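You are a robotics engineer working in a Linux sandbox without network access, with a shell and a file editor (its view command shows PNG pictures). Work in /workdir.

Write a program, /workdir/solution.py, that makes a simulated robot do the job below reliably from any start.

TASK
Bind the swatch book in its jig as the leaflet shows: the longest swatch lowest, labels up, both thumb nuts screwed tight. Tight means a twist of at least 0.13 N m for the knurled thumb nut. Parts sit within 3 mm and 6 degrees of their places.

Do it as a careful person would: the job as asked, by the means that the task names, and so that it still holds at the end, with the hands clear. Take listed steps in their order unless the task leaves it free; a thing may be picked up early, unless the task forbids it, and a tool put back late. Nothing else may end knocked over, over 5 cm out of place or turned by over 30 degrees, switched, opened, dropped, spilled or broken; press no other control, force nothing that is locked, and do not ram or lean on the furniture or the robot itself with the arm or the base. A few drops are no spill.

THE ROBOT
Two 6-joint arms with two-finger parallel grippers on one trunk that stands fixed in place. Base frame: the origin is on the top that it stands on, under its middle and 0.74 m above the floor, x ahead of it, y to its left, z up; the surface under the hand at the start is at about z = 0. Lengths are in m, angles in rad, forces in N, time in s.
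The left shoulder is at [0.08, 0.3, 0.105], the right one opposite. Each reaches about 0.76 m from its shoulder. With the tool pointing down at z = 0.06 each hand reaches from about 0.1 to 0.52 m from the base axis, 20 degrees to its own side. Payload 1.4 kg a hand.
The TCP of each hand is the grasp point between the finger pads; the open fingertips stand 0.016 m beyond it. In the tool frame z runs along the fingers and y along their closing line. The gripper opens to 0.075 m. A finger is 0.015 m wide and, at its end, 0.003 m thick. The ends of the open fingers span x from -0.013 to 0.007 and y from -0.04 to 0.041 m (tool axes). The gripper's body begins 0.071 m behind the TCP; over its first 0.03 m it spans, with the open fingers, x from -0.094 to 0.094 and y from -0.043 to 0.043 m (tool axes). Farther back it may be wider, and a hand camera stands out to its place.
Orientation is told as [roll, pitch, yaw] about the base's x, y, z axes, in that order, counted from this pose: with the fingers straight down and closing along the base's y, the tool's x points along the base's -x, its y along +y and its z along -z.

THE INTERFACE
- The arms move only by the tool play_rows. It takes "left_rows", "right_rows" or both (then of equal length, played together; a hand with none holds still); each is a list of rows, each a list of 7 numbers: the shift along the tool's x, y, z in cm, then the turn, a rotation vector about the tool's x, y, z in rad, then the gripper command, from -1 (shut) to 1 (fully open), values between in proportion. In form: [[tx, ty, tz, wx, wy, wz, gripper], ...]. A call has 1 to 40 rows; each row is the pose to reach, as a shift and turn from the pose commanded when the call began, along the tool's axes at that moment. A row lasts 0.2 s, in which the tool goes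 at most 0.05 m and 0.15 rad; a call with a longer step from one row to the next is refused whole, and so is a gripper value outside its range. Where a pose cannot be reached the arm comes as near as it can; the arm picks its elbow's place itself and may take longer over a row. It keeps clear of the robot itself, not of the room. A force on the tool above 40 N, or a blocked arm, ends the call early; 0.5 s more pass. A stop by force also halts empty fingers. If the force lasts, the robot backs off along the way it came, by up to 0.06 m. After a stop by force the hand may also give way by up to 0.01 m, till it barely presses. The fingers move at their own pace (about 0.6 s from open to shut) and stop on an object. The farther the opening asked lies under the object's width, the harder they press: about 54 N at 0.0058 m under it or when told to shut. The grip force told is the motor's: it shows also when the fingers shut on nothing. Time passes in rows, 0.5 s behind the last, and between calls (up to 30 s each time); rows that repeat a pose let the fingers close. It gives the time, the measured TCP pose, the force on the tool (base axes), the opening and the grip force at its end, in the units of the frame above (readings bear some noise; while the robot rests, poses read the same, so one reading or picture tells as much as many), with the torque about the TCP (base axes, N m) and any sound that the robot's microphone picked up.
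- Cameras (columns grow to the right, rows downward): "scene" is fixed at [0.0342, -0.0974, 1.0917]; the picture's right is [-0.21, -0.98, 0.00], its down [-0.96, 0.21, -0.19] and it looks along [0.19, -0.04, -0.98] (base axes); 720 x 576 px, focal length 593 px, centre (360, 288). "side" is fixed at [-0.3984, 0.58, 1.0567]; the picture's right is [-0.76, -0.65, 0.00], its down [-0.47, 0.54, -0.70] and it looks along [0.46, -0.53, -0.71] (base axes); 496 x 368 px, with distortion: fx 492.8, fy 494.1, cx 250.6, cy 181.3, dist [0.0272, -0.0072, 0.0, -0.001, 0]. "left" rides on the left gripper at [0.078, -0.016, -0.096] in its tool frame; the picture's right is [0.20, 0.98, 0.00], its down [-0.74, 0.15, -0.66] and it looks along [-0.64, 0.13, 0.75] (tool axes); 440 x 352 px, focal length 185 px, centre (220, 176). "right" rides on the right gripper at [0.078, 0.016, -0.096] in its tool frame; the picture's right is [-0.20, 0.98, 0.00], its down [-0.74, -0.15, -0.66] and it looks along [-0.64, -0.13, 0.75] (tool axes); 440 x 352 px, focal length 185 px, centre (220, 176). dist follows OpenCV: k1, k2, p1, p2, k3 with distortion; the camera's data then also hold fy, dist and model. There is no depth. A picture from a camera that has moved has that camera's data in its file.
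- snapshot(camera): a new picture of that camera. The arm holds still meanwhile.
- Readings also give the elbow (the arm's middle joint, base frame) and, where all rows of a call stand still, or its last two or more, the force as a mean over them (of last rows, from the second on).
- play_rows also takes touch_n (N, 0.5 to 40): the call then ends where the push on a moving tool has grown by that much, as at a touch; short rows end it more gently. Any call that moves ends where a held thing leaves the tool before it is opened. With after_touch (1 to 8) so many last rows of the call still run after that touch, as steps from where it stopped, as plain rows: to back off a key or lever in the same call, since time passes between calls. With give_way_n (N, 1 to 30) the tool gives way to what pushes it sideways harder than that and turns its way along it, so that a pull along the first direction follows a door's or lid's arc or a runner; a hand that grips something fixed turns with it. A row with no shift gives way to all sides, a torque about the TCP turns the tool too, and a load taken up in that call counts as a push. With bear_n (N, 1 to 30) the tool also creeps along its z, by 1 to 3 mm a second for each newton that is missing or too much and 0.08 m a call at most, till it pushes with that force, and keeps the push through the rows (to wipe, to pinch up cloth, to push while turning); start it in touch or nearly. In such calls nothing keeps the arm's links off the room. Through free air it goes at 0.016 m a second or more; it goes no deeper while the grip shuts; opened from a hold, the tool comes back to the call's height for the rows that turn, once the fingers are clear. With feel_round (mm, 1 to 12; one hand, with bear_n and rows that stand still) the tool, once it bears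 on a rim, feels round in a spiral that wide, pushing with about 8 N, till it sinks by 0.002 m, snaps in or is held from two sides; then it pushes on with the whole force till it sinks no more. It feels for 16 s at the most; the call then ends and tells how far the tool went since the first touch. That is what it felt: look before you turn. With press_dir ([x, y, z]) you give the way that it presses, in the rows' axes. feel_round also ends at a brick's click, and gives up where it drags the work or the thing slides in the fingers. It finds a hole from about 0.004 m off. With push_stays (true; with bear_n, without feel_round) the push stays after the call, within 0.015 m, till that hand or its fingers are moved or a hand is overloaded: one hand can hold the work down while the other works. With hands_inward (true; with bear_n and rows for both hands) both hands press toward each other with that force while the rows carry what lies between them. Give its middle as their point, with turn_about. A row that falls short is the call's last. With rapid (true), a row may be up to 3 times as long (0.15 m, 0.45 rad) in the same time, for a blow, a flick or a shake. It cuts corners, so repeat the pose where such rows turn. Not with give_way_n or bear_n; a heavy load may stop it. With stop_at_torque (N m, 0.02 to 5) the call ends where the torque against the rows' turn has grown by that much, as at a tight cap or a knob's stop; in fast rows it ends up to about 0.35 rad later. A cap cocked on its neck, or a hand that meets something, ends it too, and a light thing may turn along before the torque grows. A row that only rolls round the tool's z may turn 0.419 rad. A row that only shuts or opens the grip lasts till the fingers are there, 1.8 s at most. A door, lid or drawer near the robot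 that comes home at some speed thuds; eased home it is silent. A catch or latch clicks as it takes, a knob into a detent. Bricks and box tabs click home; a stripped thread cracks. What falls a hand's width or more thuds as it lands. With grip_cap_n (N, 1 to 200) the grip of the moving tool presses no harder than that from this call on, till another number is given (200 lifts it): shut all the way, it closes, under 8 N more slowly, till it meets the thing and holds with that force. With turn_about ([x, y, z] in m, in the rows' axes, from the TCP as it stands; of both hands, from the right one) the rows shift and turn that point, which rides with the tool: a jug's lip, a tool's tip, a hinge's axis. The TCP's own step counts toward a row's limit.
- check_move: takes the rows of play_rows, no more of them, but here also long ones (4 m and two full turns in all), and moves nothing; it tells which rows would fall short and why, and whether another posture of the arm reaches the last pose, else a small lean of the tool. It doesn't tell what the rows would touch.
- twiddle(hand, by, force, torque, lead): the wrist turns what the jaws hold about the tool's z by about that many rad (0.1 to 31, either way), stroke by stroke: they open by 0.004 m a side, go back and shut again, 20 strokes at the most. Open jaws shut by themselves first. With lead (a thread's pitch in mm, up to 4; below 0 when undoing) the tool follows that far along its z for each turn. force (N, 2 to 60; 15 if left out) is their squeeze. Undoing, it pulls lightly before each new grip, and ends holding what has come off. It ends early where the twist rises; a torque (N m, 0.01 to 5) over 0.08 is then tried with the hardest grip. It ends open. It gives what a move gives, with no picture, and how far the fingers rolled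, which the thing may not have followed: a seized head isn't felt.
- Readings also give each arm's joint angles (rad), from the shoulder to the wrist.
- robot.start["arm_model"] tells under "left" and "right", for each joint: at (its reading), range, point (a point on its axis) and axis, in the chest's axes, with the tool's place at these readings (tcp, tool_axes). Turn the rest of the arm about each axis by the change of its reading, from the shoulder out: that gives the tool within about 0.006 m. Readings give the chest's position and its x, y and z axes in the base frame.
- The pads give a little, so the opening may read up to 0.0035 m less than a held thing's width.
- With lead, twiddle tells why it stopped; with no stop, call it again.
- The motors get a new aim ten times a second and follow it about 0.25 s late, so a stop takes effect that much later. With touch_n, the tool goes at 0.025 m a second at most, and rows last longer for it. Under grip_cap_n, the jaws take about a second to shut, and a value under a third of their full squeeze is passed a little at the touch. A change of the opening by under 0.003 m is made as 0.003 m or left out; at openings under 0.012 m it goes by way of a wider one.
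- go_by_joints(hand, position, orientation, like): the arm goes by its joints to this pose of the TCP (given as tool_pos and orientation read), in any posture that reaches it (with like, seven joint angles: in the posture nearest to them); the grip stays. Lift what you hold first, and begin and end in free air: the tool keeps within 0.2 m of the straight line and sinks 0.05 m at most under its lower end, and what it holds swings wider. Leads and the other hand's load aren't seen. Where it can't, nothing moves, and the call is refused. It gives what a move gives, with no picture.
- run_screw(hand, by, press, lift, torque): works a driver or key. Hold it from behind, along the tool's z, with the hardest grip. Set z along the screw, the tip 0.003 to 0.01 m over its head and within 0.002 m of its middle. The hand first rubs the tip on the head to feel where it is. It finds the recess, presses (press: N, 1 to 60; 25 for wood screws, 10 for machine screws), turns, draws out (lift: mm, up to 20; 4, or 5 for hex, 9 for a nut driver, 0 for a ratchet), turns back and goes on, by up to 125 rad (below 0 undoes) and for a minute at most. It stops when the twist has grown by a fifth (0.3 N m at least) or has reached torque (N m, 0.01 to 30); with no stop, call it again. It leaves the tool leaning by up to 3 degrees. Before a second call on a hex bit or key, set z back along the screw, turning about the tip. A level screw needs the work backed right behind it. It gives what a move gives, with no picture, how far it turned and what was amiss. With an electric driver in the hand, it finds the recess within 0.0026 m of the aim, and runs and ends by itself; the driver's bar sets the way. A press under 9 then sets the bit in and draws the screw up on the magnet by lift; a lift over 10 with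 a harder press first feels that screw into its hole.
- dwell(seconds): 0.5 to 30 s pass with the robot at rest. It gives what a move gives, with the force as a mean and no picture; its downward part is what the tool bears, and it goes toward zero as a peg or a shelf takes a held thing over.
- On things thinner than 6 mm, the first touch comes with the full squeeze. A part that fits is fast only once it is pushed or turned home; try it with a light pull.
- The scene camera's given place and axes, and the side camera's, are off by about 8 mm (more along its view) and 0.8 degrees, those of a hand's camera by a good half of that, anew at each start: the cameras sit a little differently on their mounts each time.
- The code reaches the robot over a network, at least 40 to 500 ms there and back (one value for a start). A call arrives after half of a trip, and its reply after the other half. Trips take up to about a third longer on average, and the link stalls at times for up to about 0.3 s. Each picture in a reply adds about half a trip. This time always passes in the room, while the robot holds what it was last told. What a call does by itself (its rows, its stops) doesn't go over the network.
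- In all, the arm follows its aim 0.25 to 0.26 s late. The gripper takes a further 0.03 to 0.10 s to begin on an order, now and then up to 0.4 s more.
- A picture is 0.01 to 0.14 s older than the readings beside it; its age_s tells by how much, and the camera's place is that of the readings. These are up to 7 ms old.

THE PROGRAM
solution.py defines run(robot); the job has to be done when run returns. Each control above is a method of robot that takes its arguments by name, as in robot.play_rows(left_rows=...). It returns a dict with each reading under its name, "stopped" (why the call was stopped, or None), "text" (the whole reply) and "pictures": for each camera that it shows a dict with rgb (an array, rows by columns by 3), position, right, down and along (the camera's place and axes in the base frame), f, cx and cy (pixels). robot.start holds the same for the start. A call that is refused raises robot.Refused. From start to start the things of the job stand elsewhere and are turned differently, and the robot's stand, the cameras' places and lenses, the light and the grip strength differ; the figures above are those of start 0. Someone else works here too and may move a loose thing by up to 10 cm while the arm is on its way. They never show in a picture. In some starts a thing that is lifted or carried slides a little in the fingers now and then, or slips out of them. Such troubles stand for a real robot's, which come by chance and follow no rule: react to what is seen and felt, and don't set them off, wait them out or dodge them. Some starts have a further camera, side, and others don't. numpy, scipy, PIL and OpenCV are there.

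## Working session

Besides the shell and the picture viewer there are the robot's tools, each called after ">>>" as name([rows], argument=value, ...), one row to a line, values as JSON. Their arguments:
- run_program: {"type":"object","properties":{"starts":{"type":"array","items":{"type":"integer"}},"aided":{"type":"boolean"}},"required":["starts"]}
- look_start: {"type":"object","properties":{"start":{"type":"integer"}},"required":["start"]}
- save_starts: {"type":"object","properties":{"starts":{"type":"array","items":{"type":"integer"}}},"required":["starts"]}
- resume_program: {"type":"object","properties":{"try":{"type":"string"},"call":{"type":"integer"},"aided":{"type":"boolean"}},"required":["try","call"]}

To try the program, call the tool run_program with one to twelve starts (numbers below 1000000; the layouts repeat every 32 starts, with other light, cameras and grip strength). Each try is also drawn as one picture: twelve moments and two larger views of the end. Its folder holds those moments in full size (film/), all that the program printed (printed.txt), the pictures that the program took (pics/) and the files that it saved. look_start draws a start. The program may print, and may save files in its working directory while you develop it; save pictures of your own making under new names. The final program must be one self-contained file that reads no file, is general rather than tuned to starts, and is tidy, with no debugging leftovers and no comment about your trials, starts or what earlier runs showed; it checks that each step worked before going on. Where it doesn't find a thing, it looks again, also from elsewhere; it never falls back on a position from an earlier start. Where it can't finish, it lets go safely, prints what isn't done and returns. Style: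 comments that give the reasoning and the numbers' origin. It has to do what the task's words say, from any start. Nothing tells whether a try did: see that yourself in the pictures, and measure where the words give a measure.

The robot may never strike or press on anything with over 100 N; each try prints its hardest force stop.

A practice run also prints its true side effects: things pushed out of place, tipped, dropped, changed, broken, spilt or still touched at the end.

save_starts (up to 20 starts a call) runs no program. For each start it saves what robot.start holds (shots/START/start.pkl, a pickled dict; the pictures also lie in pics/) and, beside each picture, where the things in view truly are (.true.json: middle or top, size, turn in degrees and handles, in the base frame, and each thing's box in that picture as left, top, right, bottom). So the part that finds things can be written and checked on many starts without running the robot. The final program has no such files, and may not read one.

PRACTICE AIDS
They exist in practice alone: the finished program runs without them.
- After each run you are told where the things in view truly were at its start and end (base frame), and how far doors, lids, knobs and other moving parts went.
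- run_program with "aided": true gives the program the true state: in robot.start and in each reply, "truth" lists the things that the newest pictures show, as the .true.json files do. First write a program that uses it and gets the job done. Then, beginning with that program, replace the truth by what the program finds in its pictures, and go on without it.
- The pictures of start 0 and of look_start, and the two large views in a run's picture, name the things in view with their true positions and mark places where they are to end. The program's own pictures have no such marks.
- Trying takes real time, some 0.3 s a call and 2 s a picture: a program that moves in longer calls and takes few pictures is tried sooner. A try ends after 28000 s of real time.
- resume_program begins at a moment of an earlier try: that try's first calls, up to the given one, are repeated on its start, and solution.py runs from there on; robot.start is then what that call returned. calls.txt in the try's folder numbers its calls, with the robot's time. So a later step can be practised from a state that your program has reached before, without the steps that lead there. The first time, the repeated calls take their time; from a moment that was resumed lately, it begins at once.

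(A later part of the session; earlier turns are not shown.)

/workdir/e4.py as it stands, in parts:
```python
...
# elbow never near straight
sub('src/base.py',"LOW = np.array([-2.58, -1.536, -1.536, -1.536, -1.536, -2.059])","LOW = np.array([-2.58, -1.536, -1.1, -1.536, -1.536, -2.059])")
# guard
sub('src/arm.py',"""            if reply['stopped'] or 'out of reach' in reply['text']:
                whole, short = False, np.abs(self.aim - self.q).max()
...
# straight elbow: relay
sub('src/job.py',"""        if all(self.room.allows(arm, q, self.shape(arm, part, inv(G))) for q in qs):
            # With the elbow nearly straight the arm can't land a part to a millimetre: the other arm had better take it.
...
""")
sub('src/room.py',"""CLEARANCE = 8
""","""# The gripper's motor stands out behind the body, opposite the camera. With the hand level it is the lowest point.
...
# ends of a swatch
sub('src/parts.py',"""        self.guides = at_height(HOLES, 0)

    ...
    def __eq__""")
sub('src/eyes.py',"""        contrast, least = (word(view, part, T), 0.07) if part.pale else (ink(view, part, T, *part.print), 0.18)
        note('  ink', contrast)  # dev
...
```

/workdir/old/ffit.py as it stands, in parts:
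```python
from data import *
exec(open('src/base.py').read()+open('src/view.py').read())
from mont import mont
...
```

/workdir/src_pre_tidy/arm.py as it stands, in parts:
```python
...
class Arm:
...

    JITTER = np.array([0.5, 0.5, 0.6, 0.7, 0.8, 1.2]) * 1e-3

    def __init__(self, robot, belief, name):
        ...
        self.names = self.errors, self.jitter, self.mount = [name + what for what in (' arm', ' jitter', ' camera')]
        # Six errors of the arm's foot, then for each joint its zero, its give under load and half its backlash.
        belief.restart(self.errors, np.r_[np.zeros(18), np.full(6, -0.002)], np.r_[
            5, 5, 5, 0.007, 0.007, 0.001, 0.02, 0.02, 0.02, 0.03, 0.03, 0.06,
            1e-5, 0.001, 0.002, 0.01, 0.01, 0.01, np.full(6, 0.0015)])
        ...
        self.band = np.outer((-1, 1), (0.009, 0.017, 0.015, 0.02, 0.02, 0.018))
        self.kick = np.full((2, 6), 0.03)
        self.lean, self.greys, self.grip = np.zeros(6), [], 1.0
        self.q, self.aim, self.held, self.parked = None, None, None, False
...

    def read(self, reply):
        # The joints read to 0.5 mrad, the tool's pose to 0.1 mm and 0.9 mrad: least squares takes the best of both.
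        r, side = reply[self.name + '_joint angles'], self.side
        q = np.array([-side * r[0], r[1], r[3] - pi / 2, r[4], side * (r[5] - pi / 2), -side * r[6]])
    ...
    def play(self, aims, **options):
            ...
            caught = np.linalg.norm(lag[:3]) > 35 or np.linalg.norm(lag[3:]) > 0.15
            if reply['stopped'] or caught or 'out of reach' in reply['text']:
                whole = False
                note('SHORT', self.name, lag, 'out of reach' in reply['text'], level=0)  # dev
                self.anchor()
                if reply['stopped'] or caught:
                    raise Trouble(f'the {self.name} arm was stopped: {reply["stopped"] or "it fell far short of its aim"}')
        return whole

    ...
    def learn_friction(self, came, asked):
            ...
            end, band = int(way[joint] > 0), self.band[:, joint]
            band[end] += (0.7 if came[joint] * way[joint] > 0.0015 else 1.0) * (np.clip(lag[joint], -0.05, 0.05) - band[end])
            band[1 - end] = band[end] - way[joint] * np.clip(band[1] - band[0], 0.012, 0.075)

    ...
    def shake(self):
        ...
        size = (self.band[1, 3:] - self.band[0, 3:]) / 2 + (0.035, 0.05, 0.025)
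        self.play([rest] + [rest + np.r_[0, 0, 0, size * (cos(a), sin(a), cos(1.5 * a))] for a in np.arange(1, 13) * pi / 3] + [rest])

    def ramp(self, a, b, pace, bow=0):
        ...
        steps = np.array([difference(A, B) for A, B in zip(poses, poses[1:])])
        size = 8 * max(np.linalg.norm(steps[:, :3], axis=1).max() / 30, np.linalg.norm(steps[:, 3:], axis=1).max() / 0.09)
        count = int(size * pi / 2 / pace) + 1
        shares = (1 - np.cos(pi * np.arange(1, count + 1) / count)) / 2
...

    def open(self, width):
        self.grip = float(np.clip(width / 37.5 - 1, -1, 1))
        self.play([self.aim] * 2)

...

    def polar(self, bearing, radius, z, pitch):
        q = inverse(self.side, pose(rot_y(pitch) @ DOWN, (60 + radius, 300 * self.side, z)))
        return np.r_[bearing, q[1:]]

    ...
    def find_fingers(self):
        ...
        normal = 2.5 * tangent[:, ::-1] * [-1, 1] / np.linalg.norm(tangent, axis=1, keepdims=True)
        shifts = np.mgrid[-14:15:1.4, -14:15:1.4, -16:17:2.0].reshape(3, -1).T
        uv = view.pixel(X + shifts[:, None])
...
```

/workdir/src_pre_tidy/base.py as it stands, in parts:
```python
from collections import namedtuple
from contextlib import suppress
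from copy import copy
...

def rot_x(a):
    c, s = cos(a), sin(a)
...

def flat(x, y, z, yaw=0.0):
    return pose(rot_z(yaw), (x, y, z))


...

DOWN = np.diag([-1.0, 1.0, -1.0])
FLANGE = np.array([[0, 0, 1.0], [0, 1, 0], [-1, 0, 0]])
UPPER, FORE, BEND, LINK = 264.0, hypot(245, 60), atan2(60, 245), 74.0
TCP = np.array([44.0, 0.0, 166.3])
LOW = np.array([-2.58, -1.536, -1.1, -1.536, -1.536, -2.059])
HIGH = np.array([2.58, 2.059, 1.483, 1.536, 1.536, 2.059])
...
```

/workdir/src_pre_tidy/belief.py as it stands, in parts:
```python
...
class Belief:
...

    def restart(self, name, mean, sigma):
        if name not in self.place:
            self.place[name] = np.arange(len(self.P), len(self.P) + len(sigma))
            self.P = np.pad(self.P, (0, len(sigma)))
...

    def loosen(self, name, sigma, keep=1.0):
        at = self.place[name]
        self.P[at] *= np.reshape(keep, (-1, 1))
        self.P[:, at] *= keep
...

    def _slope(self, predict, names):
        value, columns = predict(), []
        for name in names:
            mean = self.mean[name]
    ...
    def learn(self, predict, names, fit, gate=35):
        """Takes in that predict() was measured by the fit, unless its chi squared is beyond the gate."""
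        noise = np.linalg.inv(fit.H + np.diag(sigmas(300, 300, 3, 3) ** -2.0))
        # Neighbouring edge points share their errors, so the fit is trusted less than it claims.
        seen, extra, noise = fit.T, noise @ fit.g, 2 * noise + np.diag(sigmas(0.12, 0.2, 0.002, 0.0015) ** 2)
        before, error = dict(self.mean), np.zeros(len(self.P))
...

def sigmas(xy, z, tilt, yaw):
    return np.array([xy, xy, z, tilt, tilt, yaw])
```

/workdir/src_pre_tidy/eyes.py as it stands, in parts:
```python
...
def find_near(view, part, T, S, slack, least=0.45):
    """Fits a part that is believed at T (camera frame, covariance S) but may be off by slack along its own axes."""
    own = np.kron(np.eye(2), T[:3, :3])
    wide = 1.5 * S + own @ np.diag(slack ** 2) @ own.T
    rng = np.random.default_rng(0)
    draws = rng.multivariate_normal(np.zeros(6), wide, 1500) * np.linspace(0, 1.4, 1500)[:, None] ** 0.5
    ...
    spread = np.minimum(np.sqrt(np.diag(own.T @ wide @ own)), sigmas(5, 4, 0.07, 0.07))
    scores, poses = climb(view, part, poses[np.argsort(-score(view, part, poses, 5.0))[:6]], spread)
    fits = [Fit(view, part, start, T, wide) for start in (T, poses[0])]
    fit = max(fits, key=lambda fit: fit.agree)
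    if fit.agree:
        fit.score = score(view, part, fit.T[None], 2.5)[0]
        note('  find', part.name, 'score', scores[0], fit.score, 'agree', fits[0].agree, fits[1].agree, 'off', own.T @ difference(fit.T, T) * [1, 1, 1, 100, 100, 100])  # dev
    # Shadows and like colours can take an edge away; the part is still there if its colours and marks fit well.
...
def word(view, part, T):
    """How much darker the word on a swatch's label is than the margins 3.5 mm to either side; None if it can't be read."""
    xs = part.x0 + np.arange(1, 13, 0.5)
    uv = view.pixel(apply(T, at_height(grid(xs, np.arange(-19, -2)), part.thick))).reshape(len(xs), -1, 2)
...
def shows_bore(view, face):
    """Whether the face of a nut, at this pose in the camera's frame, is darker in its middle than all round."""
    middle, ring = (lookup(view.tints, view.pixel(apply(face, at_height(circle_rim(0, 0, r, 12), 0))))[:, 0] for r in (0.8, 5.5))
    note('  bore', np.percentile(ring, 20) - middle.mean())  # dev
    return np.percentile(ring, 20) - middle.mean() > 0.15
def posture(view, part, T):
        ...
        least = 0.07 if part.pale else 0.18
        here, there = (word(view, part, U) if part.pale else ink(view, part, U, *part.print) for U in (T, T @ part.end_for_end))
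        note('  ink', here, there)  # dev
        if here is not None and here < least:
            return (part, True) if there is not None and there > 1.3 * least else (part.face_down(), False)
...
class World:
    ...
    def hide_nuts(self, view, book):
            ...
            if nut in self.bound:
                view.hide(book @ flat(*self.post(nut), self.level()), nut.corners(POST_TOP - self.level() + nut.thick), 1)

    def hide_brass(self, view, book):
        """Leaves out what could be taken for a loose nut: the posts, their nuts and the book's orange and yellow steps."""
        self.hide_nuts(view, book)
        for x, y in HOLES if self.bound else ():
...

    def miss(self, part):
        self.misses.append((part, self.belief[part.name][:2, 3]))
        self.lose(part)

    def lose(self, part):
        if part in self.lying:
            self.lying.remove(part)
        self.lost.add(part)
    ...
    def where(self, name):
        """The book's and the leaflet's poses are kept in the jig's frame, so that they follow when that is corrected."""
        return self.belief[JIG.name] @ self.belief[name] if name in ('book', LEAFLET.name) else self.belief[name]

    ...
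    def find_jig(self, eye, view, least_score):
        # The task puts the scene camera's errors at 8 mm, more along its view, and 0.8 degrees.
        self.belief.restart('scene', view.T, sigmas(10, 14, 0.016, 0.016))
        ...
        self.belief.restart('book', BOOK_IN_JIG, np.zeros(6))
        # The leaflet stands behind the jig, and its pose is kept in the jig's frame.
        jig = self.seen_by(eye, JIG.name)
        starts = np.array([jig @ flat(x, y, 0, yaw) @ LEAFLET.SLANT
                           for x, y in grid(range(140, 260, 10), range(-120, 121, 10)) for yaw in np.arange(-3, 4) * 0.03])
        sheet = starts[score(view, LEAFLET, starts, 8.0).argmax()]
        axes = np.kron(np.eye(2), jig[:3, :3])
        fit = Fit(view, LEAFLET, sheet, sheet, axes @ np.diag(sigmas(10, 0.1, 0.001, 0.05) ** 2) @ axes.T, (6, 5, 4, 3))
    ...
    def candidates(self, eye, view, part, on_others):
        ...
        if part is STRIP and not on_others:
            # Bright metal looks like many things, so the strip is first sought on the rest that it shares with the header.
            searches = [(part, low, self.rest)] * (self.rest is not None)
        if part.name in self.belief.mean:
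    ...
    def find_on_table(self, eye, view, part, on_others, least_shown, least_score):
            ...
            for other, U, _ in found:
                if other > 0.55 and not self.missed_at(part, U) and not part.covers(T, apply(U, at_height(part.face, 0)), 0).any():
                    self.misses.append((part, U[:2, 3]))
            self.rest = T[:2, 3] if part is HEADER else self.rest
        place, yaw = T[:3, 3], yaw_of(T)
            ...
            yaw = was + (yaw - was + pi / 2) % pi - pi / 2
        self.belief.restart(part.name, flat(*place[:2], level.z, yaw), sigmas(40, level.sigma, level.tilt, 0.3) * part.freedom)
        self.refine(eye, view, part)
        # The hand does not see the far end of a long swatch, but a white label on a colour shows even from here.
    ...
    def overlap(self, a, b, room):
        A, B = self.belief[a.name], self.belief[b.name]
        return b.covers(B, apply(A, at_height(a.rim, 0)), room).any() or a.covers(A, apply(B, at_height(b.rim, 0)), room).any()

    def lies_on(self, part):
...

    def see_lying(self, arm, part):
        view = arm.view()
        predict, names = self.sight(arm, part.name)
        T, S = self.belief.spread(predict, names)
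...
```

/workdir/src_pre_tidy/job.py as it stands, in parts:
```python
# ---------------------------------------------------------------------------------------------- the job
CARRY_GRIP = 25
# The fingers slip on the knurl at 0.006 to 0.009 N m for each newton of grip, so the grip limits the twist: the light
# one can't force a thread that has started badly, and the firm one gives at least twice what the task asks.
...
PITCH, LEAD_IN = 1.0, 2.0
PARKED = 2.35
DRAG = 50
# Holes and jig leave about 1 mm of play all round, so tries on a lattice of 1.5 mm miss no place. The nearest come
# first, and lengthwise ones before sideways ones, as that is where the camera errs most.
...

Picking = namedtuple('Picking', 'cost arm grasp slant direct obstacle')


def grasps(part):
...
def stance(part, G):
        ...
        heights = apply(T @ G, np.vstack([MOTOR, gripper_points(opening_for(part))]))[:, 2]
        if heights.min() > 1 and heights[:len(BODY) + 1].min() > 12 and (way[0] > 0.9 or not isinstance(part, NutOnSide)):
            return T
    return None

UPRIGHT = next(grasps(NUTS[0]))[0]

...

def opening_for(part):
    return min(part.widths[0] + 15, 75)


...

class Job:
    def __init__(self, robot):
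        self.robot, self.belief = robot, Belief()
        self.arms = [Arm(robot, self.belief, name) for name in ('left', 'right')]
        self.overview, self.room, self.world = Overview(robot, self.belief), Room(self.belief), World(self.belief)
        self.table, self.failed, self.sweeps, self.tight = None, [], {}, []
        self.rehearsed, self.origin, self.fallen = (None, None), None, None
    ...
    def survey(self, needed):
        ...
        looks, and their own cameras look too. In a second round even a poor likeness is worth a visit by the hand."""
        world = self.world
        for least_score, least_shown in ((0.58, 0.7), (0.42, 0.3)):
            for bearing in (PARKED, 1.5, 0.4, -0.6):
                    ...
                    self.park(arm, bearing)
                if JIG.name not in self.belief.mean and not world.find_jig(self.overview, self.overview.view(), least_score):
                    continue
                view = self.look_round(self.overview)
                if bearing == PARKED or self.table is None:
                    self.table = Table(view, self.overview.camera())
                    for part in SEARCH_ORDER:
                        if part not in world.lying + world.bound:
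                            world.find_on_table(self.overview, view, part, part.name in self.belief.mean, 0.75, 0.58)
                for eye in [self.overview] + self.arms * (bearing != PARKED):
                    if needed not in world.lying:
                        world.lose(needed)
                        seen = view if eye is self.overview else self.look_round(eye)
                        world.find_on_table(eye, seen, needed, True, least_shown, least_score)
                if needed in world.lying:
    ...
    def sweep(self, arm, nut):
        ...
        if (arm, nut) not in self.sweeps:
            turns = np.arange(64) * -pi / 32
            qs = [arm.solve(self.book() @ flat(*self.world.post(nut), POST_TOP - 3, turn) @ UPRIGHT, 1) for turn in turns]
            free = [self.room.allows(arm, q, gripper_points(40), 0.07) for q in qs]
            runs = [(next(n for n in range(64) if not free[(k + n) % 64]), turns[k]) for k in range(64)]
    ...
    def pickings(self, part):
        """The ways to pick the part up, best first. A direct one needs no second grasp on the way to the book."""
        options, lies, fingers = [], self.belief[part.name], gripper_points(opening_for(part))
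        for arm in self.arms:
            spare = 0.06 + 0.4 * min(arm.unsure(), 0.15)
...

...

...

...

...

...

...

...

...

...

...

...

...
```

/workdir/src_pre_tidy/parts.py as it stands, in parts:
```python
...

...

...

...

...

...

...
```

View /workdir/start0/pics/000_scene.png

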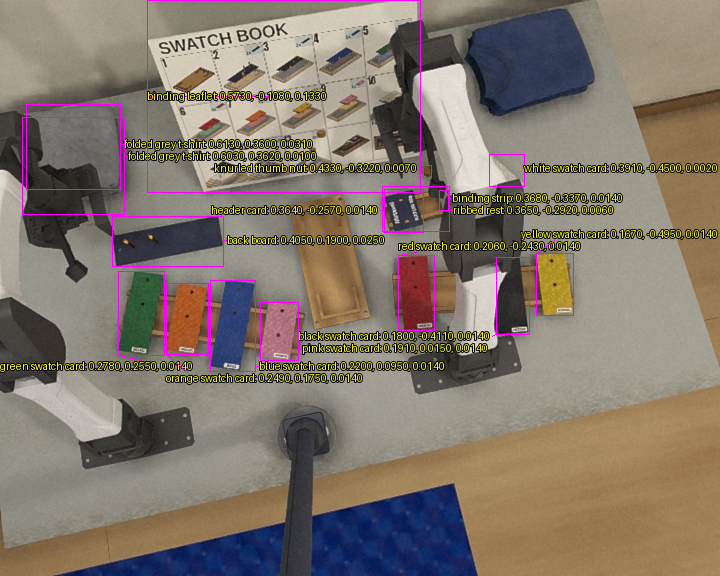

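```bash
cd /workdir && cat sub.py && cat > e5.py <<'E'
from sub import sub
B='src/base.py'
sub(B,'from collections import namedtuple\n','''"""Binds the swatch book: back board, swatches from long to short, header card, binding strip, two thumb nuts.

The holes leave about 1 mm of play, while the arms' readings err by several millimetres and degrees. So:
- The scene camera finds the jig and the parts, with both arms swung aside.
- A hand's camera then fits known outlines to its picture: the part as it lies, the part as it sits in the fingers,
  the jig and the posts.
- One Kalman filter takes in all these fits, and so learns the errors of the arms and cameras as the job goes on.
- Each step is checked: a grasp by the opening and a look, a placing by its depth and a look, a nut by its twist.
  After a trouble the next step is planned anew from what is seen: a part is sought again, moved aside or turned over.

Lengths are in mm and angles in rad. Poses are 4 x 4 matrices, in the base frame unless said otherwise. The sizes and
colours of the parts, the jig and the fingers are measured from camera pictures of them.
"""
from collections import namedtuple
''')
sub(B,'def rot_x(a):','''# ---------------------------------------------------------------------------------------------- poses
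def rot_x(a):''')
sub(B,'''def flat(x, y, z, yaw=0.0):
''','''def flat(x, y, z, yaw=0.0):
    """A level pose."""
''')
sub(B,'''DOWN = np.diag([-1.0, 1.0, -1.0])
FLANGE = np.array([[0, 0, 1.0], [0, 1, 0], [-1, 0, 0]])
UPPER, FORE''','''def sigmas(xy, z, tilt, yaw):
    """Sizes for the six parts of a difference between poses."""
    return np.array([xy, xy, z, tilt, tilt, yaw])


# ---------------------------------------------------------------------------------------------- kinematics
# The tool's axes with the fingers straight down, and in the frame of the last joint.
DOWN = np.diag([-1.0, 1.0, -1.0])
FLANGE = np.array([[0, 0, 1.0], [0, 1, 0], [-1, 0, 0]])
# Lengths and ranges are those of the robot's arm_model. The joints 0 to 5 are the foot, the shoulder, the elbow and
# the wrist's pitch, yaw and roll; side is 1 for the left arm and -1 for the right. The forearm is cranked by 60 mm.
UPPER, FORE''')
sub(B,'''LOW = np.array([-2.58''','''# The elbow is kept 0.23 rad short of straight, where the robot could take up the posture with the elbow down.
LOW = np.array([-2.58''')
sub('src/belief.py','''

def sigmas(xy, z, tilt, yaw):
    return np.array([xy, xy, z, tilt, tilt, yaw])
''','')
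sub('src/belief.py','''    def restart(self, name, mean, sigma):
''','''    def restart(self, name, mean, sigma):
        """Sets an entry anew, and forgets how it went with the others."""
''')
sub('src/belief.py','''    def loosen(self, name, sigma, keep=1.0):
''','''    def loosen(self, name, sigma, keep=1.0):
        """Keeps a share of an entry's error, and adds a new one of this size."""
''')
sub('src/belief.py','''    def _slope(self, predict, names):
''','''    def _slope(self, predict, names):
        """The predicted pose, its derivative by the named entries, and their places in the covariance."""
''')
sub('src/belief.py','''        """Takes in that predict() was measured by the fit, unless its chi squared is beyond the gate."""
''','''        """Takes in that predict() was measured by the fit, unless its chi squared is beyond the gate.

        With six degrees of freedom, chance passes 35 a few times in a million, and 16 once in seventy."""
''')

V='src/view.py'
sub(V,'def tint(shares):','''# ---------------------------------------------------------------------------------------------- pictures
def tint(shares):''')
sub(V,'''    """A picture with its camera, as an ideal pinhole."""
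''','''    """A picture with its camera, as an ideal pinhole. Pixels marked as hidden count neither for nor against a part."""
''')
sub(V,'''        self.tints, self.glare = (tint(rgb / np.median(greys, axis=0)) for rgb in (cv2.GaussianBlur(self.rgb, (0, 0), 0.6), 255))
''','''        table = np.median(greys, axis=0)
        self.tints, self.glare = tint(cv2.GaussianBlur(self.rgb, (0, 0), 0.6) / table), tint(255 / table)
''')
sub(V,'''            self.maps['busy'] = ((cv2.dilate(self.tints, window) - cv2.erode(self.tints, window)).max(2) > 0.2).astype(np.float32)
''','''            change = cv2.dilate(self.tints, window) - cv2.erode(self.tints, window)
            self.maps['busy'] = (change.max(2) > 0.2).astype(np.float32)
''')
sub(V,'''def nominal_mount(side):
''','''def nominal_mount(side):
    """A hand camera's pose in the tool's frame, as the robot's description gives it."""
''')
sub(V,'''    return pose(Rotation.from_matrix(np.array([right, np.cross(along, right), along]).T).as_matrix(), (78.2, -16.2 * side, -96.5))
''','''    axes = np.array([right, np.cross(along, right), along]).T
    return pose(Rotation.from_matrix(axes).as_matrix(), (78.2, -16.2 * side, -96.5))
''')

P='src/parts.py'
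sub(P,'''POST_TOP = 49.6
JIG_TOP, FENCE, PIN_TOP, REST_TOP = 10.0, 5.8, 10.0, 12.0
BOOK_IN_JIG = flat(41.5, 0, JIG_TOP)
''','''# Heights: the posts over the board's underside, the jig's fences over its bed, that bed and the rests over the table.
POST_TOP, FENCE, JIG_TOP, REST_TOP = 49.6, 5.8, 10.0, 12.0
# The book's frame is the board's, which lies midway between the fences with its hole on the jig's pin.
BOOK_IN_JIG = flat(41.5, 0, JIG_TOP)
# Colours are lists of tints. Brass needs three: in shade, in light and near a glint.
''')
sub(P,'''    two_ended, turns, freedom = True''','''    # Whether its ends can be told apart from afar, the turns at which the hand may take it, and which parts of its
    # pose are estimated.
    two_ended, turns, freedom = True''')
sub(P,'''        self.grips, self.reach_below = (0, -12, -30, -50), 1.5
        self.guides''','''        # Where along it the pads may go, best first, and how far the fingertips reach under it.
        self.grips, self.reach_below = (0, -12, -30, -50), 1.5
        # The points that have to come to their places.
        self.guides''')
sub(P,'''        """The card on its face. It is taken by one end and stood on the other; it topples from 3 degrees past upright."""
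''','''        """The card on its face. Taken by one end and stood on the other, it topples from 3 degrees past upright."""
''')
sub(P,'''        return [at_height(xy, self.thick) for xy in (rim[:, :2] - gap * rim[:, 2:], rim[:, :2] + gap * rim[:, 2:], self.face)]
''','''        step = gap * rim[:, 2:]
        return [at_height(xy, self.thick) for xy in (rim[:, :2] - step, rim[:, :2] + step, self.face)]
''')
sub(P,'''        # Seen at a slant a hole is a lens between its near upper and its far lower rim; the lens's corners are left out.
''','''        # Seen at a slant a hole is a lens between its near upper and its far lower rim; its corners are left out.
''')
sub(P,'''class Swatch(Part):
''','''class Swatch(Part):
    """A sample card with a white label at its free end."""

''')
sub(P,'''class Header(Part):
''','''class Header(Part):
    """The printed card over the swatches. Only its print tells which way round it lies."""

''')
sub(P,'''class Strip(Part):
''','''class Strip(Part):
    """The metal bar under the nuts. It mirrors what is over it, so its brightness counts for little."""

''')
sub(P,'''class Board(Part):
''','''class Board(Part):
    """The back board with its two posts. Its one hole goes over the jig's pin."""

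''')
sub(P,'''        return [self.corners()] + [np.array([(x + dx, y + dy, z) for dx, dy in grid((-3, 3), (-3, 3)) for z in (0, POST_TOP)])
                                   for x, y in HOLES]
''','''        post = np.array([(x, y, z) for x, y in grid((-3, 3), (-3, 3)) for z in (0, POST_TOP)])
        return [self.corners()] + [post + foot for foot in at_height(HOLES, 0)]
''')
sub(P,'''class Nut(Part):
''','''class Nut(Part):
    """A knurled cap nut that stands on its bore. Its frame has its origin on its axis."""

''')
sub(P,'''        # A point of a rim is on the outline where just one of the face and the knurl beside it is in sight.
''','''        """The outline is two lines along the knurl, and the rims where just one of face and knurl is in sight."""
''')
sub(P,'''        ends = [(self.x1 - 0.7) * end * np.eye(3)[0] + self.half * radial[knurl != (end * sight[0] > self.x1)] for end in (1, -1)]
        angles = atan2(sight[2], sight[1]) + np.array([-1, 1]) * acos(min(self.half / hypot(*sight[1:]), 1))
        lines = np.array([(x, self.half * cos(a), self.half * sin(a)) for a in angles for x in np.linspace(-4.5, 4.5, 5)])
        points = np.vstack(ends + [lines]) + middle
        return points, np.vstack([np.cross([1, 0, 0], np.vstack(ends)) / self.half, np.tile([1, 0, 0], (len(lines), 1))]), points
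''','''        rims = np.vstack([self.half * radial[knurl != (end * sight[0] > self.x1)] + [(self.x1 - 0.7) * end, 0, 0]
                          for end in (1, -1)])
        angles = atan2(sight[2], sight[1]) + np.array([-1, 1]) * acos(min(self.half / hypot(*sight[1:]), 1))
        lines = [(x, self.half * cos(a), self.half * sin(a)) for a in angles for x in np.linspace(-4.5, 4.5, 5)]
        points = np.vstack([rims, lines]) + middle
        return points, np.vstack([np.cross([1, 0, 0], rims) / self.half, np.tile([1, 0, 0], (len(lines), 1))]), points
''')
sub(P,'''    def outline(self, eye):
        points, ways = [], []
        for x, y in HOLES:
''','''    def outline(self, eye):
        """Both sides of each post, 5 mm thick, and the far rim of its chamfered tip."""
        points, ways = [], []
        for x, y in HOLES:
''')
sub(P,'''    """Its frame has its origin under its middle, and x towards the pin."""
''','''    """The wooden jig, with a screw in each corner. Its frame has its origin under its middle, and x towards the pin."""
''')
sub(P,'''SWATCHES = [Swatch(''','''# In the leaflet's order, each with its length and its tint.
SWATCHES = [Swatch(''')
sub(P,'''    """How well the part fits the picture at each pose (camera frame): 0 to 1."""
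''','''    """How well the part fits the picture at each pose (camera frame): 0 to 1.

    The rim tells most, then the face's colour, then holes and marks. What is out of sight gets a middling value."""
''')
sub(P,'''        beside = [contrast(spot, seen(at_height(part.spots + way, part.thick))[0]) for way in ([-7, 0], [0, -6], [0, 6])]
''','''        beside = [contrast(spot, seen(at_height(part.spots + way, part.thick))[0])
                  for way in ([-7, 0], [0, -6], [0, 6])]
''')
sub(P,'''        steps = rng.normal(size=(len(poses), tries, 6)) * spread * 0.8 ** k * rng.uniform(0.2, 1, (len(poses), tries, 1))
''','''        steps = rng.normal(size=(len(poses), tries, 6)) * spread * 0.8 ** k
        steps *= rng.uniform(0.2, 1, (len(poses), tries, 1))
''')
sub(P,'''        self.T, self.H, self.g = T, H[:6, :6] - np.outer(H[6, :6], H[6, :6]) / H[6, 6], g[:6] - H[6, :6] * g[6] / H[6, 6]
''','''        coupling = H[6, :6] / H[6, 6]
        self.T, self.H, self.g = T, H[:6, :6] - np.outer(coupling, H[6, :6]), g[:6] - coupling * g[6]
''')

A='src/arm.py'
sub(A,'''    JITTER = np.array(''','''    # What is left of each joint's error beside the modelled ones; it changes with every move of that joint.
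    JITTER = np.array(''')
sub(A,'''        # Six errors of the arm's foot, then for each joint its zero, its give under load and half its backlash.
''','''        # Six errors of the arm's foot, then for each joint its zero, its give under load and half its backlash.
        # Together they allow for the several millimetres and 2 to 6 degrees that the robot's description names.
''')
sub(A,'''        self.kick = np.full((2, 6), 0.03)
''','''        # The same for a kick that lasts one row. Both are first guesses, which the arm's moves correct.
        self.kick = np.full((2, 6), 0.03)
''')
sub(A,'''    def read(self, reply):
        # The joints read to 0.5 mrad, the tool's pose to 0.1 mm and 0.9 mrad: least squares takes the best of both.
''','''    def read(self, reply):
        """Takes in a reply. Joints read to 0.5 mrad, the tool to 0.1 mm and 0.9 mrad: least squares joins the two."""
''')
sub(A,'''            if reply['stopped'] or caught or 'out of reach' in reply['text']:
''','''            stopped = reply['stopped'] or caught and 'it fell far short of its aim'
            if stopped or 'out of reach' in reply['text']:
''')
sub(A,'''                if reply['stopped'] or caught:
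                    raise Trouble(f'the {self.name} arm was stopped: {reply["stopped"] or "it fell far short of its aim"}')
''','''                if stopped:
                    raise Trouble(f'the {self.name} arm was stopped: {stopped}')
''')
sub(A,'''            band[end] += (0.7 if came[joint] * way[joint] > 0.0015 else 1.0) * (np.clip(lag[joint], -0.05, 0.05) - band[end])
''','''            gain = 0.7 if came[joint] * way[joint] > 0.0015 else 1.0
            band[end] += gain * (np.clip(lag[joint], -0.05, 0.05) - band[end])
''')
sub(A,'''        self.play([rest] + [rest + np.r_[0, 0, 0, size * (cos(a), sin(a), cos(1.5 * a))] for a in np.arange(1, 13) * pi / 3] + [rest])
''','''        loops = [rest + np.r_[0, 0, 0, size * (cos(a), sin(a), cos(1.5 * a))] for a in np.arange(1, 13) * pi / 3]
        self.play([rest] + loops + [rest])
''')
sub(A,'''        size = 8 * max(np.linalg.norm(steps[:, :3], axis=1).max() / 30, np.linalg.norm(steps[:, 3:], axis=1).max() / 0.09)
''','''        size = 8 * (np.linalg.norm(steps.reshape(-1, 2, 3), axis=2) / [30, 0.09]).max()
''')
sub(A,'''    def open(self, width):
''','''    def open(self, width):
        """The gripper's command runs from -1 to 1 over its 75 mm."""
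''')
sub(A,'''    def polar(self, bearing, radius, z, pitch):
''','''    def polar(self, bearing, radius, z, pitch):
        """The joint angles for a pose in the arm's own plane."""
''')
sub(A,'''        shifts = np.mgrid[-14:15:1.4''','''        # The mount may be off by three times 4.5 mm, so the fit starts from the shift at which the black fingers
        # stand out best.
        shifts = np.mgrid[-14:15:1.4''')

R='src/room.py'
sub(R,'''FINGER = np.array(''','''# Points on a finger (as in Fingers.LINE), and on the gripper's body and its camera (from the robot's description).
FINGER = np.array(''')
sub(R,'''CLEARANCE = 8
''','''# About what the hand's place may still be off by once the jig has been seen from it.
CLEARANCE = 8
''')
sub(R,'''        hulls += [at_height(grid((-42, 42), (-104, 104)), 0) + joints[0], apply(arm.tool(), gripper_points(arm.opening))]
''','''        plate = at_height(grid((-42, 42), (-104, 104)), 0) + joints[0]
        hulls += [plate, apply(arm.tool(), gripper_points(arm.opening))]
''')
sub(R,'''        wall = 175 - apply(''','''        # The wall that it leans on is 175 mm behind its lower edge, and the pole stands at the origin.
        wall = 175 - apply(''')
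sub(R,'''        gaps = [np.minimum(np.maximum(over, np.abs(across) - LEAFLET.half), wall) - radius, np.hypot(*both[:, :2].T) - radius - 45]
''','''        gaps = [np.minimum(np.maximum(over, np.abs(across) - LEAFLET.half), wall) - radius,
                np.hypot(*both[:, :2].T) - radius - 45]
''')
sub(R,'''        """q raised till the shape is above the floor: straight up while there is room for that, then by the shoulder."""
''','''        """q raised till the shape is above the floor: straight up while there is room, then by the shoulder."""
''')
sub(R,'''            free = margin(higher) > min(margin(q), 0.08) - 1e-3 and self.gap(arm, higher, shape)[0] > min(gap, CLEARANCE) - 1
''','''            free = (margin(higher) > min(margin(q), 0.08) - 1e-3
                    and self.gap(arm, higher, shape)[0] > min(gap, CLEARANCE) - 1)
''')
sub(R,'''        """Readings to pass on the way from a to b."""
''','''        """Readings to pass on the way from a to b: none if the way is free, else one or two drawn ever more widely."""
''')
sub(R,'''            vias = [a + (b - a) * np.clip(share + wide * rng.normal(0, 0.5, 6), 0, 1) for share in ([0.5], [0.2, 0.8])[tries % 2]]
''','''            shares = ([0.5], [0.2, 0.8])[tries % 2]
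            vias = [a + (b - a) * np.clip(share + wide * rng.normal(0, 0.5, 6), 0, 1) for share in shares]
''')
sub(R,'''    """What the scene picture shows of the table top, on a grid of 4 mm."""
''','''    """What the scene picture shows of the table top, on a grid of 4 mm: how far it is bare, and where coloured."""
''')

E='src/eyes.py'
sub(E,'''    """Fits a part that is believed at T (camera frame, covariance S) but may be off by slack along its own axes."""
''','''    """Fits a part that is believed at T (camera frame, covariance S) but may be off by slack along its own axes.

    It gives None unless the part is truly to be seen there."""
''')
sub(E,'''    scores, poses = climb(view, part, poses[np.argsort(-score(view, part, poses, 5.0))[:6]], spread)
    fits = [Fit(view, part, start, T, wide) for start in (T, poses[0])]
''','''    best = climb(view, part, poses[np.argsort(-score(view, part, poses, 5.0))[:6]], spread)[1][0]
    fits = [Fit(view, part, start, T, wide) for start in (T, best)]
''')
sub(E,"'score', scores[0], fit.score,","'score', fit.score,")
sub(E,'''    """How much darker the word on a swatch's label is than the margins 3.5 mm to either side; None if it can't be read."""
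''','''    """How much darker a label's word is than the margins 3.5 mm to either side; None if it can't be read."""
''')
sub(E,'''    middle, ring = (lookup(view.tints, view.pixel(apply(face, at_height(circle_rim(0, 0, r, 12), 0))))[:, 0] for r in (0.8, 5.5))
''','''    circles = [at_height(circle_rim(0, 0, radius, 12), 0) for radius in (0.8, 5.5)]
    middle, ring = lookup(view.tints, view.pixel(apply(face, circles)))[..., 0]
''')
sub(E,'''        here, there = (word(view, part, U) if part.pale else ink(view, part, U, *part.print) for U in (T, T @ part.end_for_end))
''','''        here, there = (word(view, part, U) if part.pale else ink(view, part, U, *part.print)
                       for U in (T, T @ part.end_for_end))
''')
sub(E,'''                view.hide(book @ flat(*self.post(nut), self.level()), nut.corners(POST_TOP - self.level() + nut.thick), 1)
''','''                top = POST_TOP - self.level() + nut.thick
                view.hide(book @ flat(*self.post(nut), self.level()), nut.corners(top), 1)
''')
sub(E,'''        """Leaves out what could be taken for a loose nut: the posts, their nuts and the book's orange and yellow steps."""
''','''        """Leaves out what could pass for a loose nut: the posts, their nuts and the book's orange and yellow steps."""
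''')
sub(E,'''    def miss(self, part):
''','''    def miss(self, part):
        """Notes that the part is not where it was believed."""
''')
sub(E,'''    def lose(self, part):
''','''    def lose(self, part):
        """From now on the part may lie anywhere, on anything and either way up."""
''')
sub(E,'''        """The book's and the leaflet's poses are kept in the jig's frame, so that they follow when that is corrected."""
''','''        """The book's and the leaflet's poses are kept in the jig's frame, so that they follow its corrections."""
''')
sub(E,'''        # The task puts the scene camera's errors''','''        """Finds the jig and the leaflet in a scene picture; tells whether it did."""
        # The task puts the scene camera's errors''')
sub(E,'''        # The leaflet stands behind the jig, and its pose is kept in the jig's frame.
''','''        # The leaflet stands behind the jig.
''')
sub(E,'''        starts = np.array([jig @ flat(x, y, 0, yaw) @ LEAFLET.SLANT
                           for x, y in grid(range(140, 260, 10), range(-120, 121, 10)) for yaw in np.arange(-3, 4) * 0.03])
        sheet = starts[score(view, LEAFLET, starts, 8.0).argmax()]
''','''        places, yaws = grid(range(140, 260, 10), range(-120, 121, 10)), np.arange(-3, 4) * 0.03
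        poses = np.array([jig @ flat(x, y, 0, yaw) @ LEAFLET.SLANT for x, y in places for yaw in yaws])
        sheet = poses[score(view, LEAFLET, poses, 8.0).argmax()]
''')
sub(E,'''            # Bright metal looks like many things, so the strip is first sought on the rest that it shares with the header.
''','''            # Bright metal looks like many things, so the strip is first sought on the rest beside the header.
''')
sub(E,'''                if other > 0.55 and not self.missed_at(part, U) and not part.covers(T, apply(U, at_height(part.face, 0)), 0).any():
                    self.misses.append((part, U[:2, 3]))
''','''                apart = not part.covers(T, apply(U, at_height(part.face, 0)), 0).any()
                if other > 0.55 and apart and not self.missed_at(part, U):
                    self.misses.append((part, U[:2, 3]))
''')
sub(E,'''        self.belief.restart(part.name, flat(*place[:2], level.z, yaw), sigmas(40, level.sigma, level.tilt, 0.3) * part.freedom)
''','''        unsure = sigmas(40, level.sigma, level.tilt, 0.3) * part.freedom
        self.belief.restart(part.name, flat(*place[:2], level.z, yaw), unsure)
''')
sub(E,'''        A, B = self.belief[a.name], self.belief[b.name]
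        return b.covers(B, apply(A, at_height(a.rim, 0)), room).any() or a.covers(A, apply(B, at_height(b.rim, 0)), room).any()
''','''        return any(one.covers(self.belief[one.name], apply(self.belief[two.name], at_height(two.rim, 0)), room).any()
                   for one, two in ((a, b), (b, a)))
''')
sub(E,'''    def see_lying(self, arm, part):
''','''    def see_lying(self, arm, part):
        """Measures from the hand how the part lies. It is a trouble if it is gone or lies another way up or round."""
''')

J='src/job.py'
sub(J,'''CARRY_GRIP = 25
''','''# In N: about half of the full grip, which is ample for parts of a few grams and does not mark the cards.
CARRY_GRIP = 25
''')
sub(J,'''PARKED = 2.35
DRAG = 50
''','''# The bearing at which an arm is behind the table's work area and out of the scene camera's way.
PARKED = 2.35
# How far a part is drawn over the table: enough to bring it clear of a neighbour, with room for a finger.
DRAG = 50
''')
sub(J,'''

Picking = namedtuple(''','''# One way to pick a part up. The grasp is the tool's pose in the part's frame; obstacle is what the hand would meet.
Picking = namedtuple(''')
sub(J,'''        if heights.min() > 1 and heights[:len(BODY) + 1].min() > 12 and (way[0] > 0.9 or not isinstance(part, NutOnSide)):
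''','''        clear = heights.min() > 1 and heights[:len(BODY) + 1].min() > 12
        if clear and (way[0] > 0.9 or not isinstance(part, NutOnSide)):
''')
sub(J,'''UPRIGHT = next(''','''# The grasp of a nut along its axis.
UPRIGHT = next(''')
sub(J,'''def opening_for(part):
''','''def opening_for(part):
    """7.5 mm of room a side, within the gripper's 75 mm."""
''')
sub(J,'''class Job:
''','''class Job:
    """Plans and does the steps, each from what the world is believed to be just then."""

''')
sub(J,"self.table, self.failed, self.sweeps, self.tight = None, [], {}, []","self.table, self.failed, self.sweeps, self.tight = None, [], {}, {}")
sub(J,'''        world = self.world
        for least_score, least_shown''','''        world, scene = self.world, self.overview
        for least_score, least_shown''')
sub(J,'''not world.find_jig(self.overview, self.overview.view(), least_score):
                    continue
                view = self.look_round(self.overview)
                if bearing == PARKED or self.table is None:
                    self.table = Table(view, self.overview.camera())
                    for part in SEARCH_ORDER:
                        if part not in world.lying + world.bound:
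                            world.find_on_table(self.overview, view, part, part.name in self.belief.mean, 0.75, 0.58)
                for eye in [self.overview] + self.arms * (bearing != PARKED):
                    if needed not in world.lying:
                        world.lose(needed)
                        seen = view if eye is self.overview else self.look_round(eye)
''','''not world.find_jig(scene, scene.view(), least_score):
                    continue
                view = self.look_round(scene)
                if bearing == PARKED or self.table is None:
                    self.table = Table(view, scene.camera())
                    for part in SEARCH_ORDER:
                        if part not in world.lying + world.bound:
                            world.find_on_table(scene, view, part, part.name in self.belief.mean, 0.75, 0.58)
                for eye in [scene] + self.arms * (bearing != PARKED):
                    if needed not in world.lying:
                        world.lose(needed)
                        seen = view if eye is scene else self.look_round(eye)
''')
sub(J,'''            turns = np.arange(64) * -pi / 32
            qs = [arm.solve(self.book() @ flat(*self.world.post(nut), POST_TOP - 3, turn) @ UPRIGHT, 1) for turn in turns]
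''','''            turns, post = np.arange(64) * -pi / 32, self.world.post(nut)
            qs = [arm.solve(self.book() @ flat(*post, POST_TOP - 3, turn) @ UPRIGHT, 1) for turn in turns]
''')
sub(J,'''        """The ways to pick the part up, best first. A direct one needs no second grasp on the way to the book."""
''','''        """The ways to pick the part up, best first. A direct one needs no second grasp on the way to the book.

        In the costs, 1 is a hand that leans by 30 degrees, 3 a second grasp and 20 something to be cleared first."""
''')
sub(J,'''                    for other, r, before in self.failed:
                        cost += 1.5 * (other is arm) * np.exp(-(np.abs(q - r).max() / 0.3) ** 2)
                        cost += 1.5 * np.exp(-(min(np.linalg.norm(points[len(BODY)] - tip) for tip in before) / 10) ** 2)
''','''                    # After a failure, another posture and another place for the fingertips are preferred.
                    for other, r, tips in self.failed:
                        cost += 1.5 * (other is arm) * np.exp(-(np.abs(q - r).max() / 0.3) ** 2)
                        cost += 1.5 * np.exp(-(np.linalg.norm(points[len(BODY)] - tips, axis=1).min() / 10) ** 2)
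''')
sub(J,'''                    cost = strain(q) + (24 if part.tip else 8) / free + np.linalg.norm(middle - self.book()[:2, 3]) / 600
                    onward = [(end + strain(r), other, r) for end, other, H in ends if margin(r := other.solve(T @ H, 0)) > 0.08]
                    options += [(cost + end, T, q, other, r) for end, other, r in onward]
        for _, T, q, other, r in sorted(options, key=lambda option: option[0])[:3000]:
            if (self.room.allows(arm, q, self.shape(arm, part, inv(G))) and self.room.allows(other, r, gripper_points(75), 0.13)
                    and not''','''                    # A part that is to topple needs more room round it.
                    cost = strain(q) + (24 if part.tip else 8) / free
                    cost += np.linalg.norm(middle - self.book()[:2, 3]) / 600
                    options += [(cost + end + strain(r), T, q, other, r) for end, other, H in ends
                                if margin(r := other.solve(T @ H, 0)) > 0.08]
        for _, T, q, other, r in sorted(options, key=lambda option: option[0])[:3000]:
            if (self.room.allows(arm, q, self.shape(arm, part, inv(G)))
                    and self.room.allows(other, r, gripper_points(75), 0.13)
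                    and not''')
sub(J,'''        """Brings a frame that rides with the tool to gaps[-1] above its goal, so that the shoulder alone lands it there.
''','''        """Brings a frame that rides with the tool to gaps[-1] over its goal, so that the shoulder alone can land it.
''')
sub(J,'''    def pick(self, part, way):
''','''    def pick(self, part, way):
        """Comes down on the part with three looks on the way, grips it and checks that it is in the fingers."""
''')
sub(J,'''        T = self.belief[part.name] @ G
        self.failed.append((arm, self.reach(arm, T), apply(T, [tip[0] for tip in Fingers(opening_for(part)).both(FINGER)])))
''','''        T, tips = self.belief[part.name] @ G, Fingers(opening_for(part)).both(FINGER[0])
        self.failed.append((arm, self.reach(arm, T), apply(T, tips)))
''')
sub(J,'''    def give_up(self, part, why):
''','''    def give_up(self, part, why):
        """Ends this try at a part; one that hinders the fingers again and again is dragged free."""
''')
sub(J,'''        fingers, options = gripper_points(4), []
''','''        # Aimed 8 mm under the face, the fingertips press with about 5 N.
        fingers, options, shifts = gripper_points(4), [], ([0, 0, 25], [0, 0, -8], way - [0, 0, 8])
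''')
sub(J,'''                qs = [arm.solve(moved(T, np.r_[shift, 0, 0, 0]), 1) for shift in ([0, 0, 25], [0, 0, -8], way - [0, 0, 8])]
                if all(self.room.allows(arm, q, fingers) for q in qs) and not self.world.in_the_way(part, apply(T, fingers)):
''','''                qs = [arm.solve(moved(T, np.r_[shift, 0, 0, 0]), 1) for shift in shifts]
                if (all(self.room.allows(arm, q, fingers) for q in qs)
                        and not self.world.in_the_way(part, apply(T, fingers))):
''')
sub(J,'''        arm.follow(np.array([self.reach(arm, moved(before, np.r_[share * way[:2], -8, 0, 0, 0])) for share in np.linspace(0, 1, 14)]))
''','''        path = [moved(before, np.r_[share * way[:2], -8, 0, 0, 0]) for share in np.linspace(0, 1, 14)]
        arm.follow(np.array([self.reach(arm, T) for T in path]))
''')
sub(J,'''    def lay_down(self, arm, spot, standing):
''','''    def lay_down(self, arm, spot, standing):
        """Lowers the held part on the spot in steps of 4 mm, till the arm falls behind by as much, and lets go."""
''')
sub(J,'''        self.belief.restart(part.name, pose(spot[:3, :3], (*T[:2, 3], spot[2, 3])), sigmas(0.7 * gap, 0.5, 0.005, 0.06) * part.freedom)
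''','''        unsure = sigmas(0.7 * gap, 0.5, 0.005, 0.06) * part.freedom
        self.belief.restart(part.name, pose(spot[:3, :3], (*T[:2, 3], spot[2, 3])), unsure)
''')
sub(J,'''        """A held part hides the posts. So the empty hand measures them from the pose in which it will bring the part."""
''','''        """A held part hides the posts, so the empty hand measures them from the pose in which it will bring it."""
''')
sub(J,'''    def rehearse(self, arm, T):
''','''    def rehearse(self, arm, T):
        """Measures the book from the tool's pose T in its frame, unless the last look was from about there."""
''')
sub(J,'''    def over_book(self, arm, place, gap):
''','''    def over_book(self, arm, place, gap):
        """Brings the held part over a place in the book's frame, to a third of the holes' play."""
''')
sub(J,'''        self.approach(arm, lambda: self.book() @ place, lambda: self.belief['held'], arm.held.guides, (gap,), look, 0.35)
''','''        guides = arm.held.guides
        self.approach(arm, lambda: self.book() @ place, lambda: self.belief['held'], guides, (gap,), look, 0.35)
''')
sub(J,'''        """Gets the held part over the posts' tips, or the board into the jig. Where it lands on top, it tries beside."""
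''','''        """Gets the held part over the posts' tips, or the board into the jig. If it lands on top, it tries beside."""
''')
sub(J,'''    def put_in(self, arm, place):
''','''    def put_in(self, arm, place):
        """Threads the held part on, takes it down to the book, lets go and checks that it lies there."""
''')
sub(J,'''        While the nut is high the fingertips keep further off the strip, but they would still hold it if it were down."""
''','''        While the nut is high the fingertips keep further off the strip, but would still hold it if it were down."""
''')
sub(J,'''                self.tight.append(nut)
''','''                self.tight[nut] = min(twists[-2:])
''')
sub(J,'''                    x, y, z = self.in_book(arm)[:3, 3] - [*(self.world.post(arm.held) if arm.held in NUTS else (0, 0)), 0]
''','''                    home = self.world.post(arm.held) if arm.held in NUTS else (0, 0)
                    x, y, z = self.in_book(arm)[:3, 3] - [*home, 0]
''')
sub(J,'''    def prepare(self):
''','''    def prepare(self):
        """Sets the hand cameras' white balance from their first pictures of the table, and finds their mounts."""
''')
sub(J,'''            # At the start the hand looks at the table, which sets its camera's white balance.
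''','')
sub(J,'''            troubles = []
            for _ in range(40):''','''            # A part takes one to three moves; the limits only end a job that gets nowhere.
            troubles = []
            for _ in range(40):''')
sub(J,'''                except Trouble as trouble:
                    note(''','''                except (Trouble, np.linalg.LinAlgError) as trouble:
                    note(''')
sub(J,'''def run(robot):
''','''def run(robot):
    """Does the job, draws both arms back and tells how it ended."""
''')
sub(J,'''        print('The book is bound, and both thumb nuts are tight.')
''','''        twists = ' and '.join(f'{job.tight[nut]:.2f}' for nut in NUTS)
        print(f'The book is bound, and the thumb nuts are tight with {twists} N m.')
''')
E
python e5.py && python t_lint.py && for f in base view parts belief arm room eyes job; do awk -v f=$f 'length($0)>120 && $0 !~ /# dev$/ {print f":"NR": ("length($0)") "$0}' src/$f.py; done; cat replay.py
```

```text
def sub(path, old, new, count=1):
    s=open(path).read()
    assert s.count(old)>=1, (path, old[:60])
    open(path,'w').write(s.replace(old,new,count))
unused [('run', 2356)]
local unused probes 374 {'poses'}
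local unused outline 581 {'eye'}
undefined {'refusal'}
2370 lines; over 120: 0 max 120
no docstring: []
"""Replays a logged try through a saved build: replay(run, source, key) runs till the first Trouble after call `after`."""
import sys,pickle,glob,os,cv2,numpy as np,types
from t_lib import load,picture,run_of
class Stop(Exception): pass
def module(path):
    m=types.ModuleType('sol'); exec(open(path).read(),m.__dict__); return m
class Fake:
    class Refused(Exception): pass
    def __init__(s,L,n,until): s.L,s.n,s.until,s.start=L,n,until,L['start']
    def __getattr__(s,name):
        def call(**kw):
            if s.n>=s.until: raise Stop()
            c=s.L['calls'][s.n]; s.n+=1
            assert c[0]==name,(s.n,c[0],name)
            if 'refused' in c[2]: raise s.Refused(c[2]['refused'])
            if name=='snapshot': return dict(c[2],pictures={kw['camera']:picture(s.L,s.n)})
            return c[2]
        return call
def replay(S,L,key,until):
    robot=Fake(L,L['states'][key][0],until); job=S.restore(robot,L['states'][key][1]); return job
```

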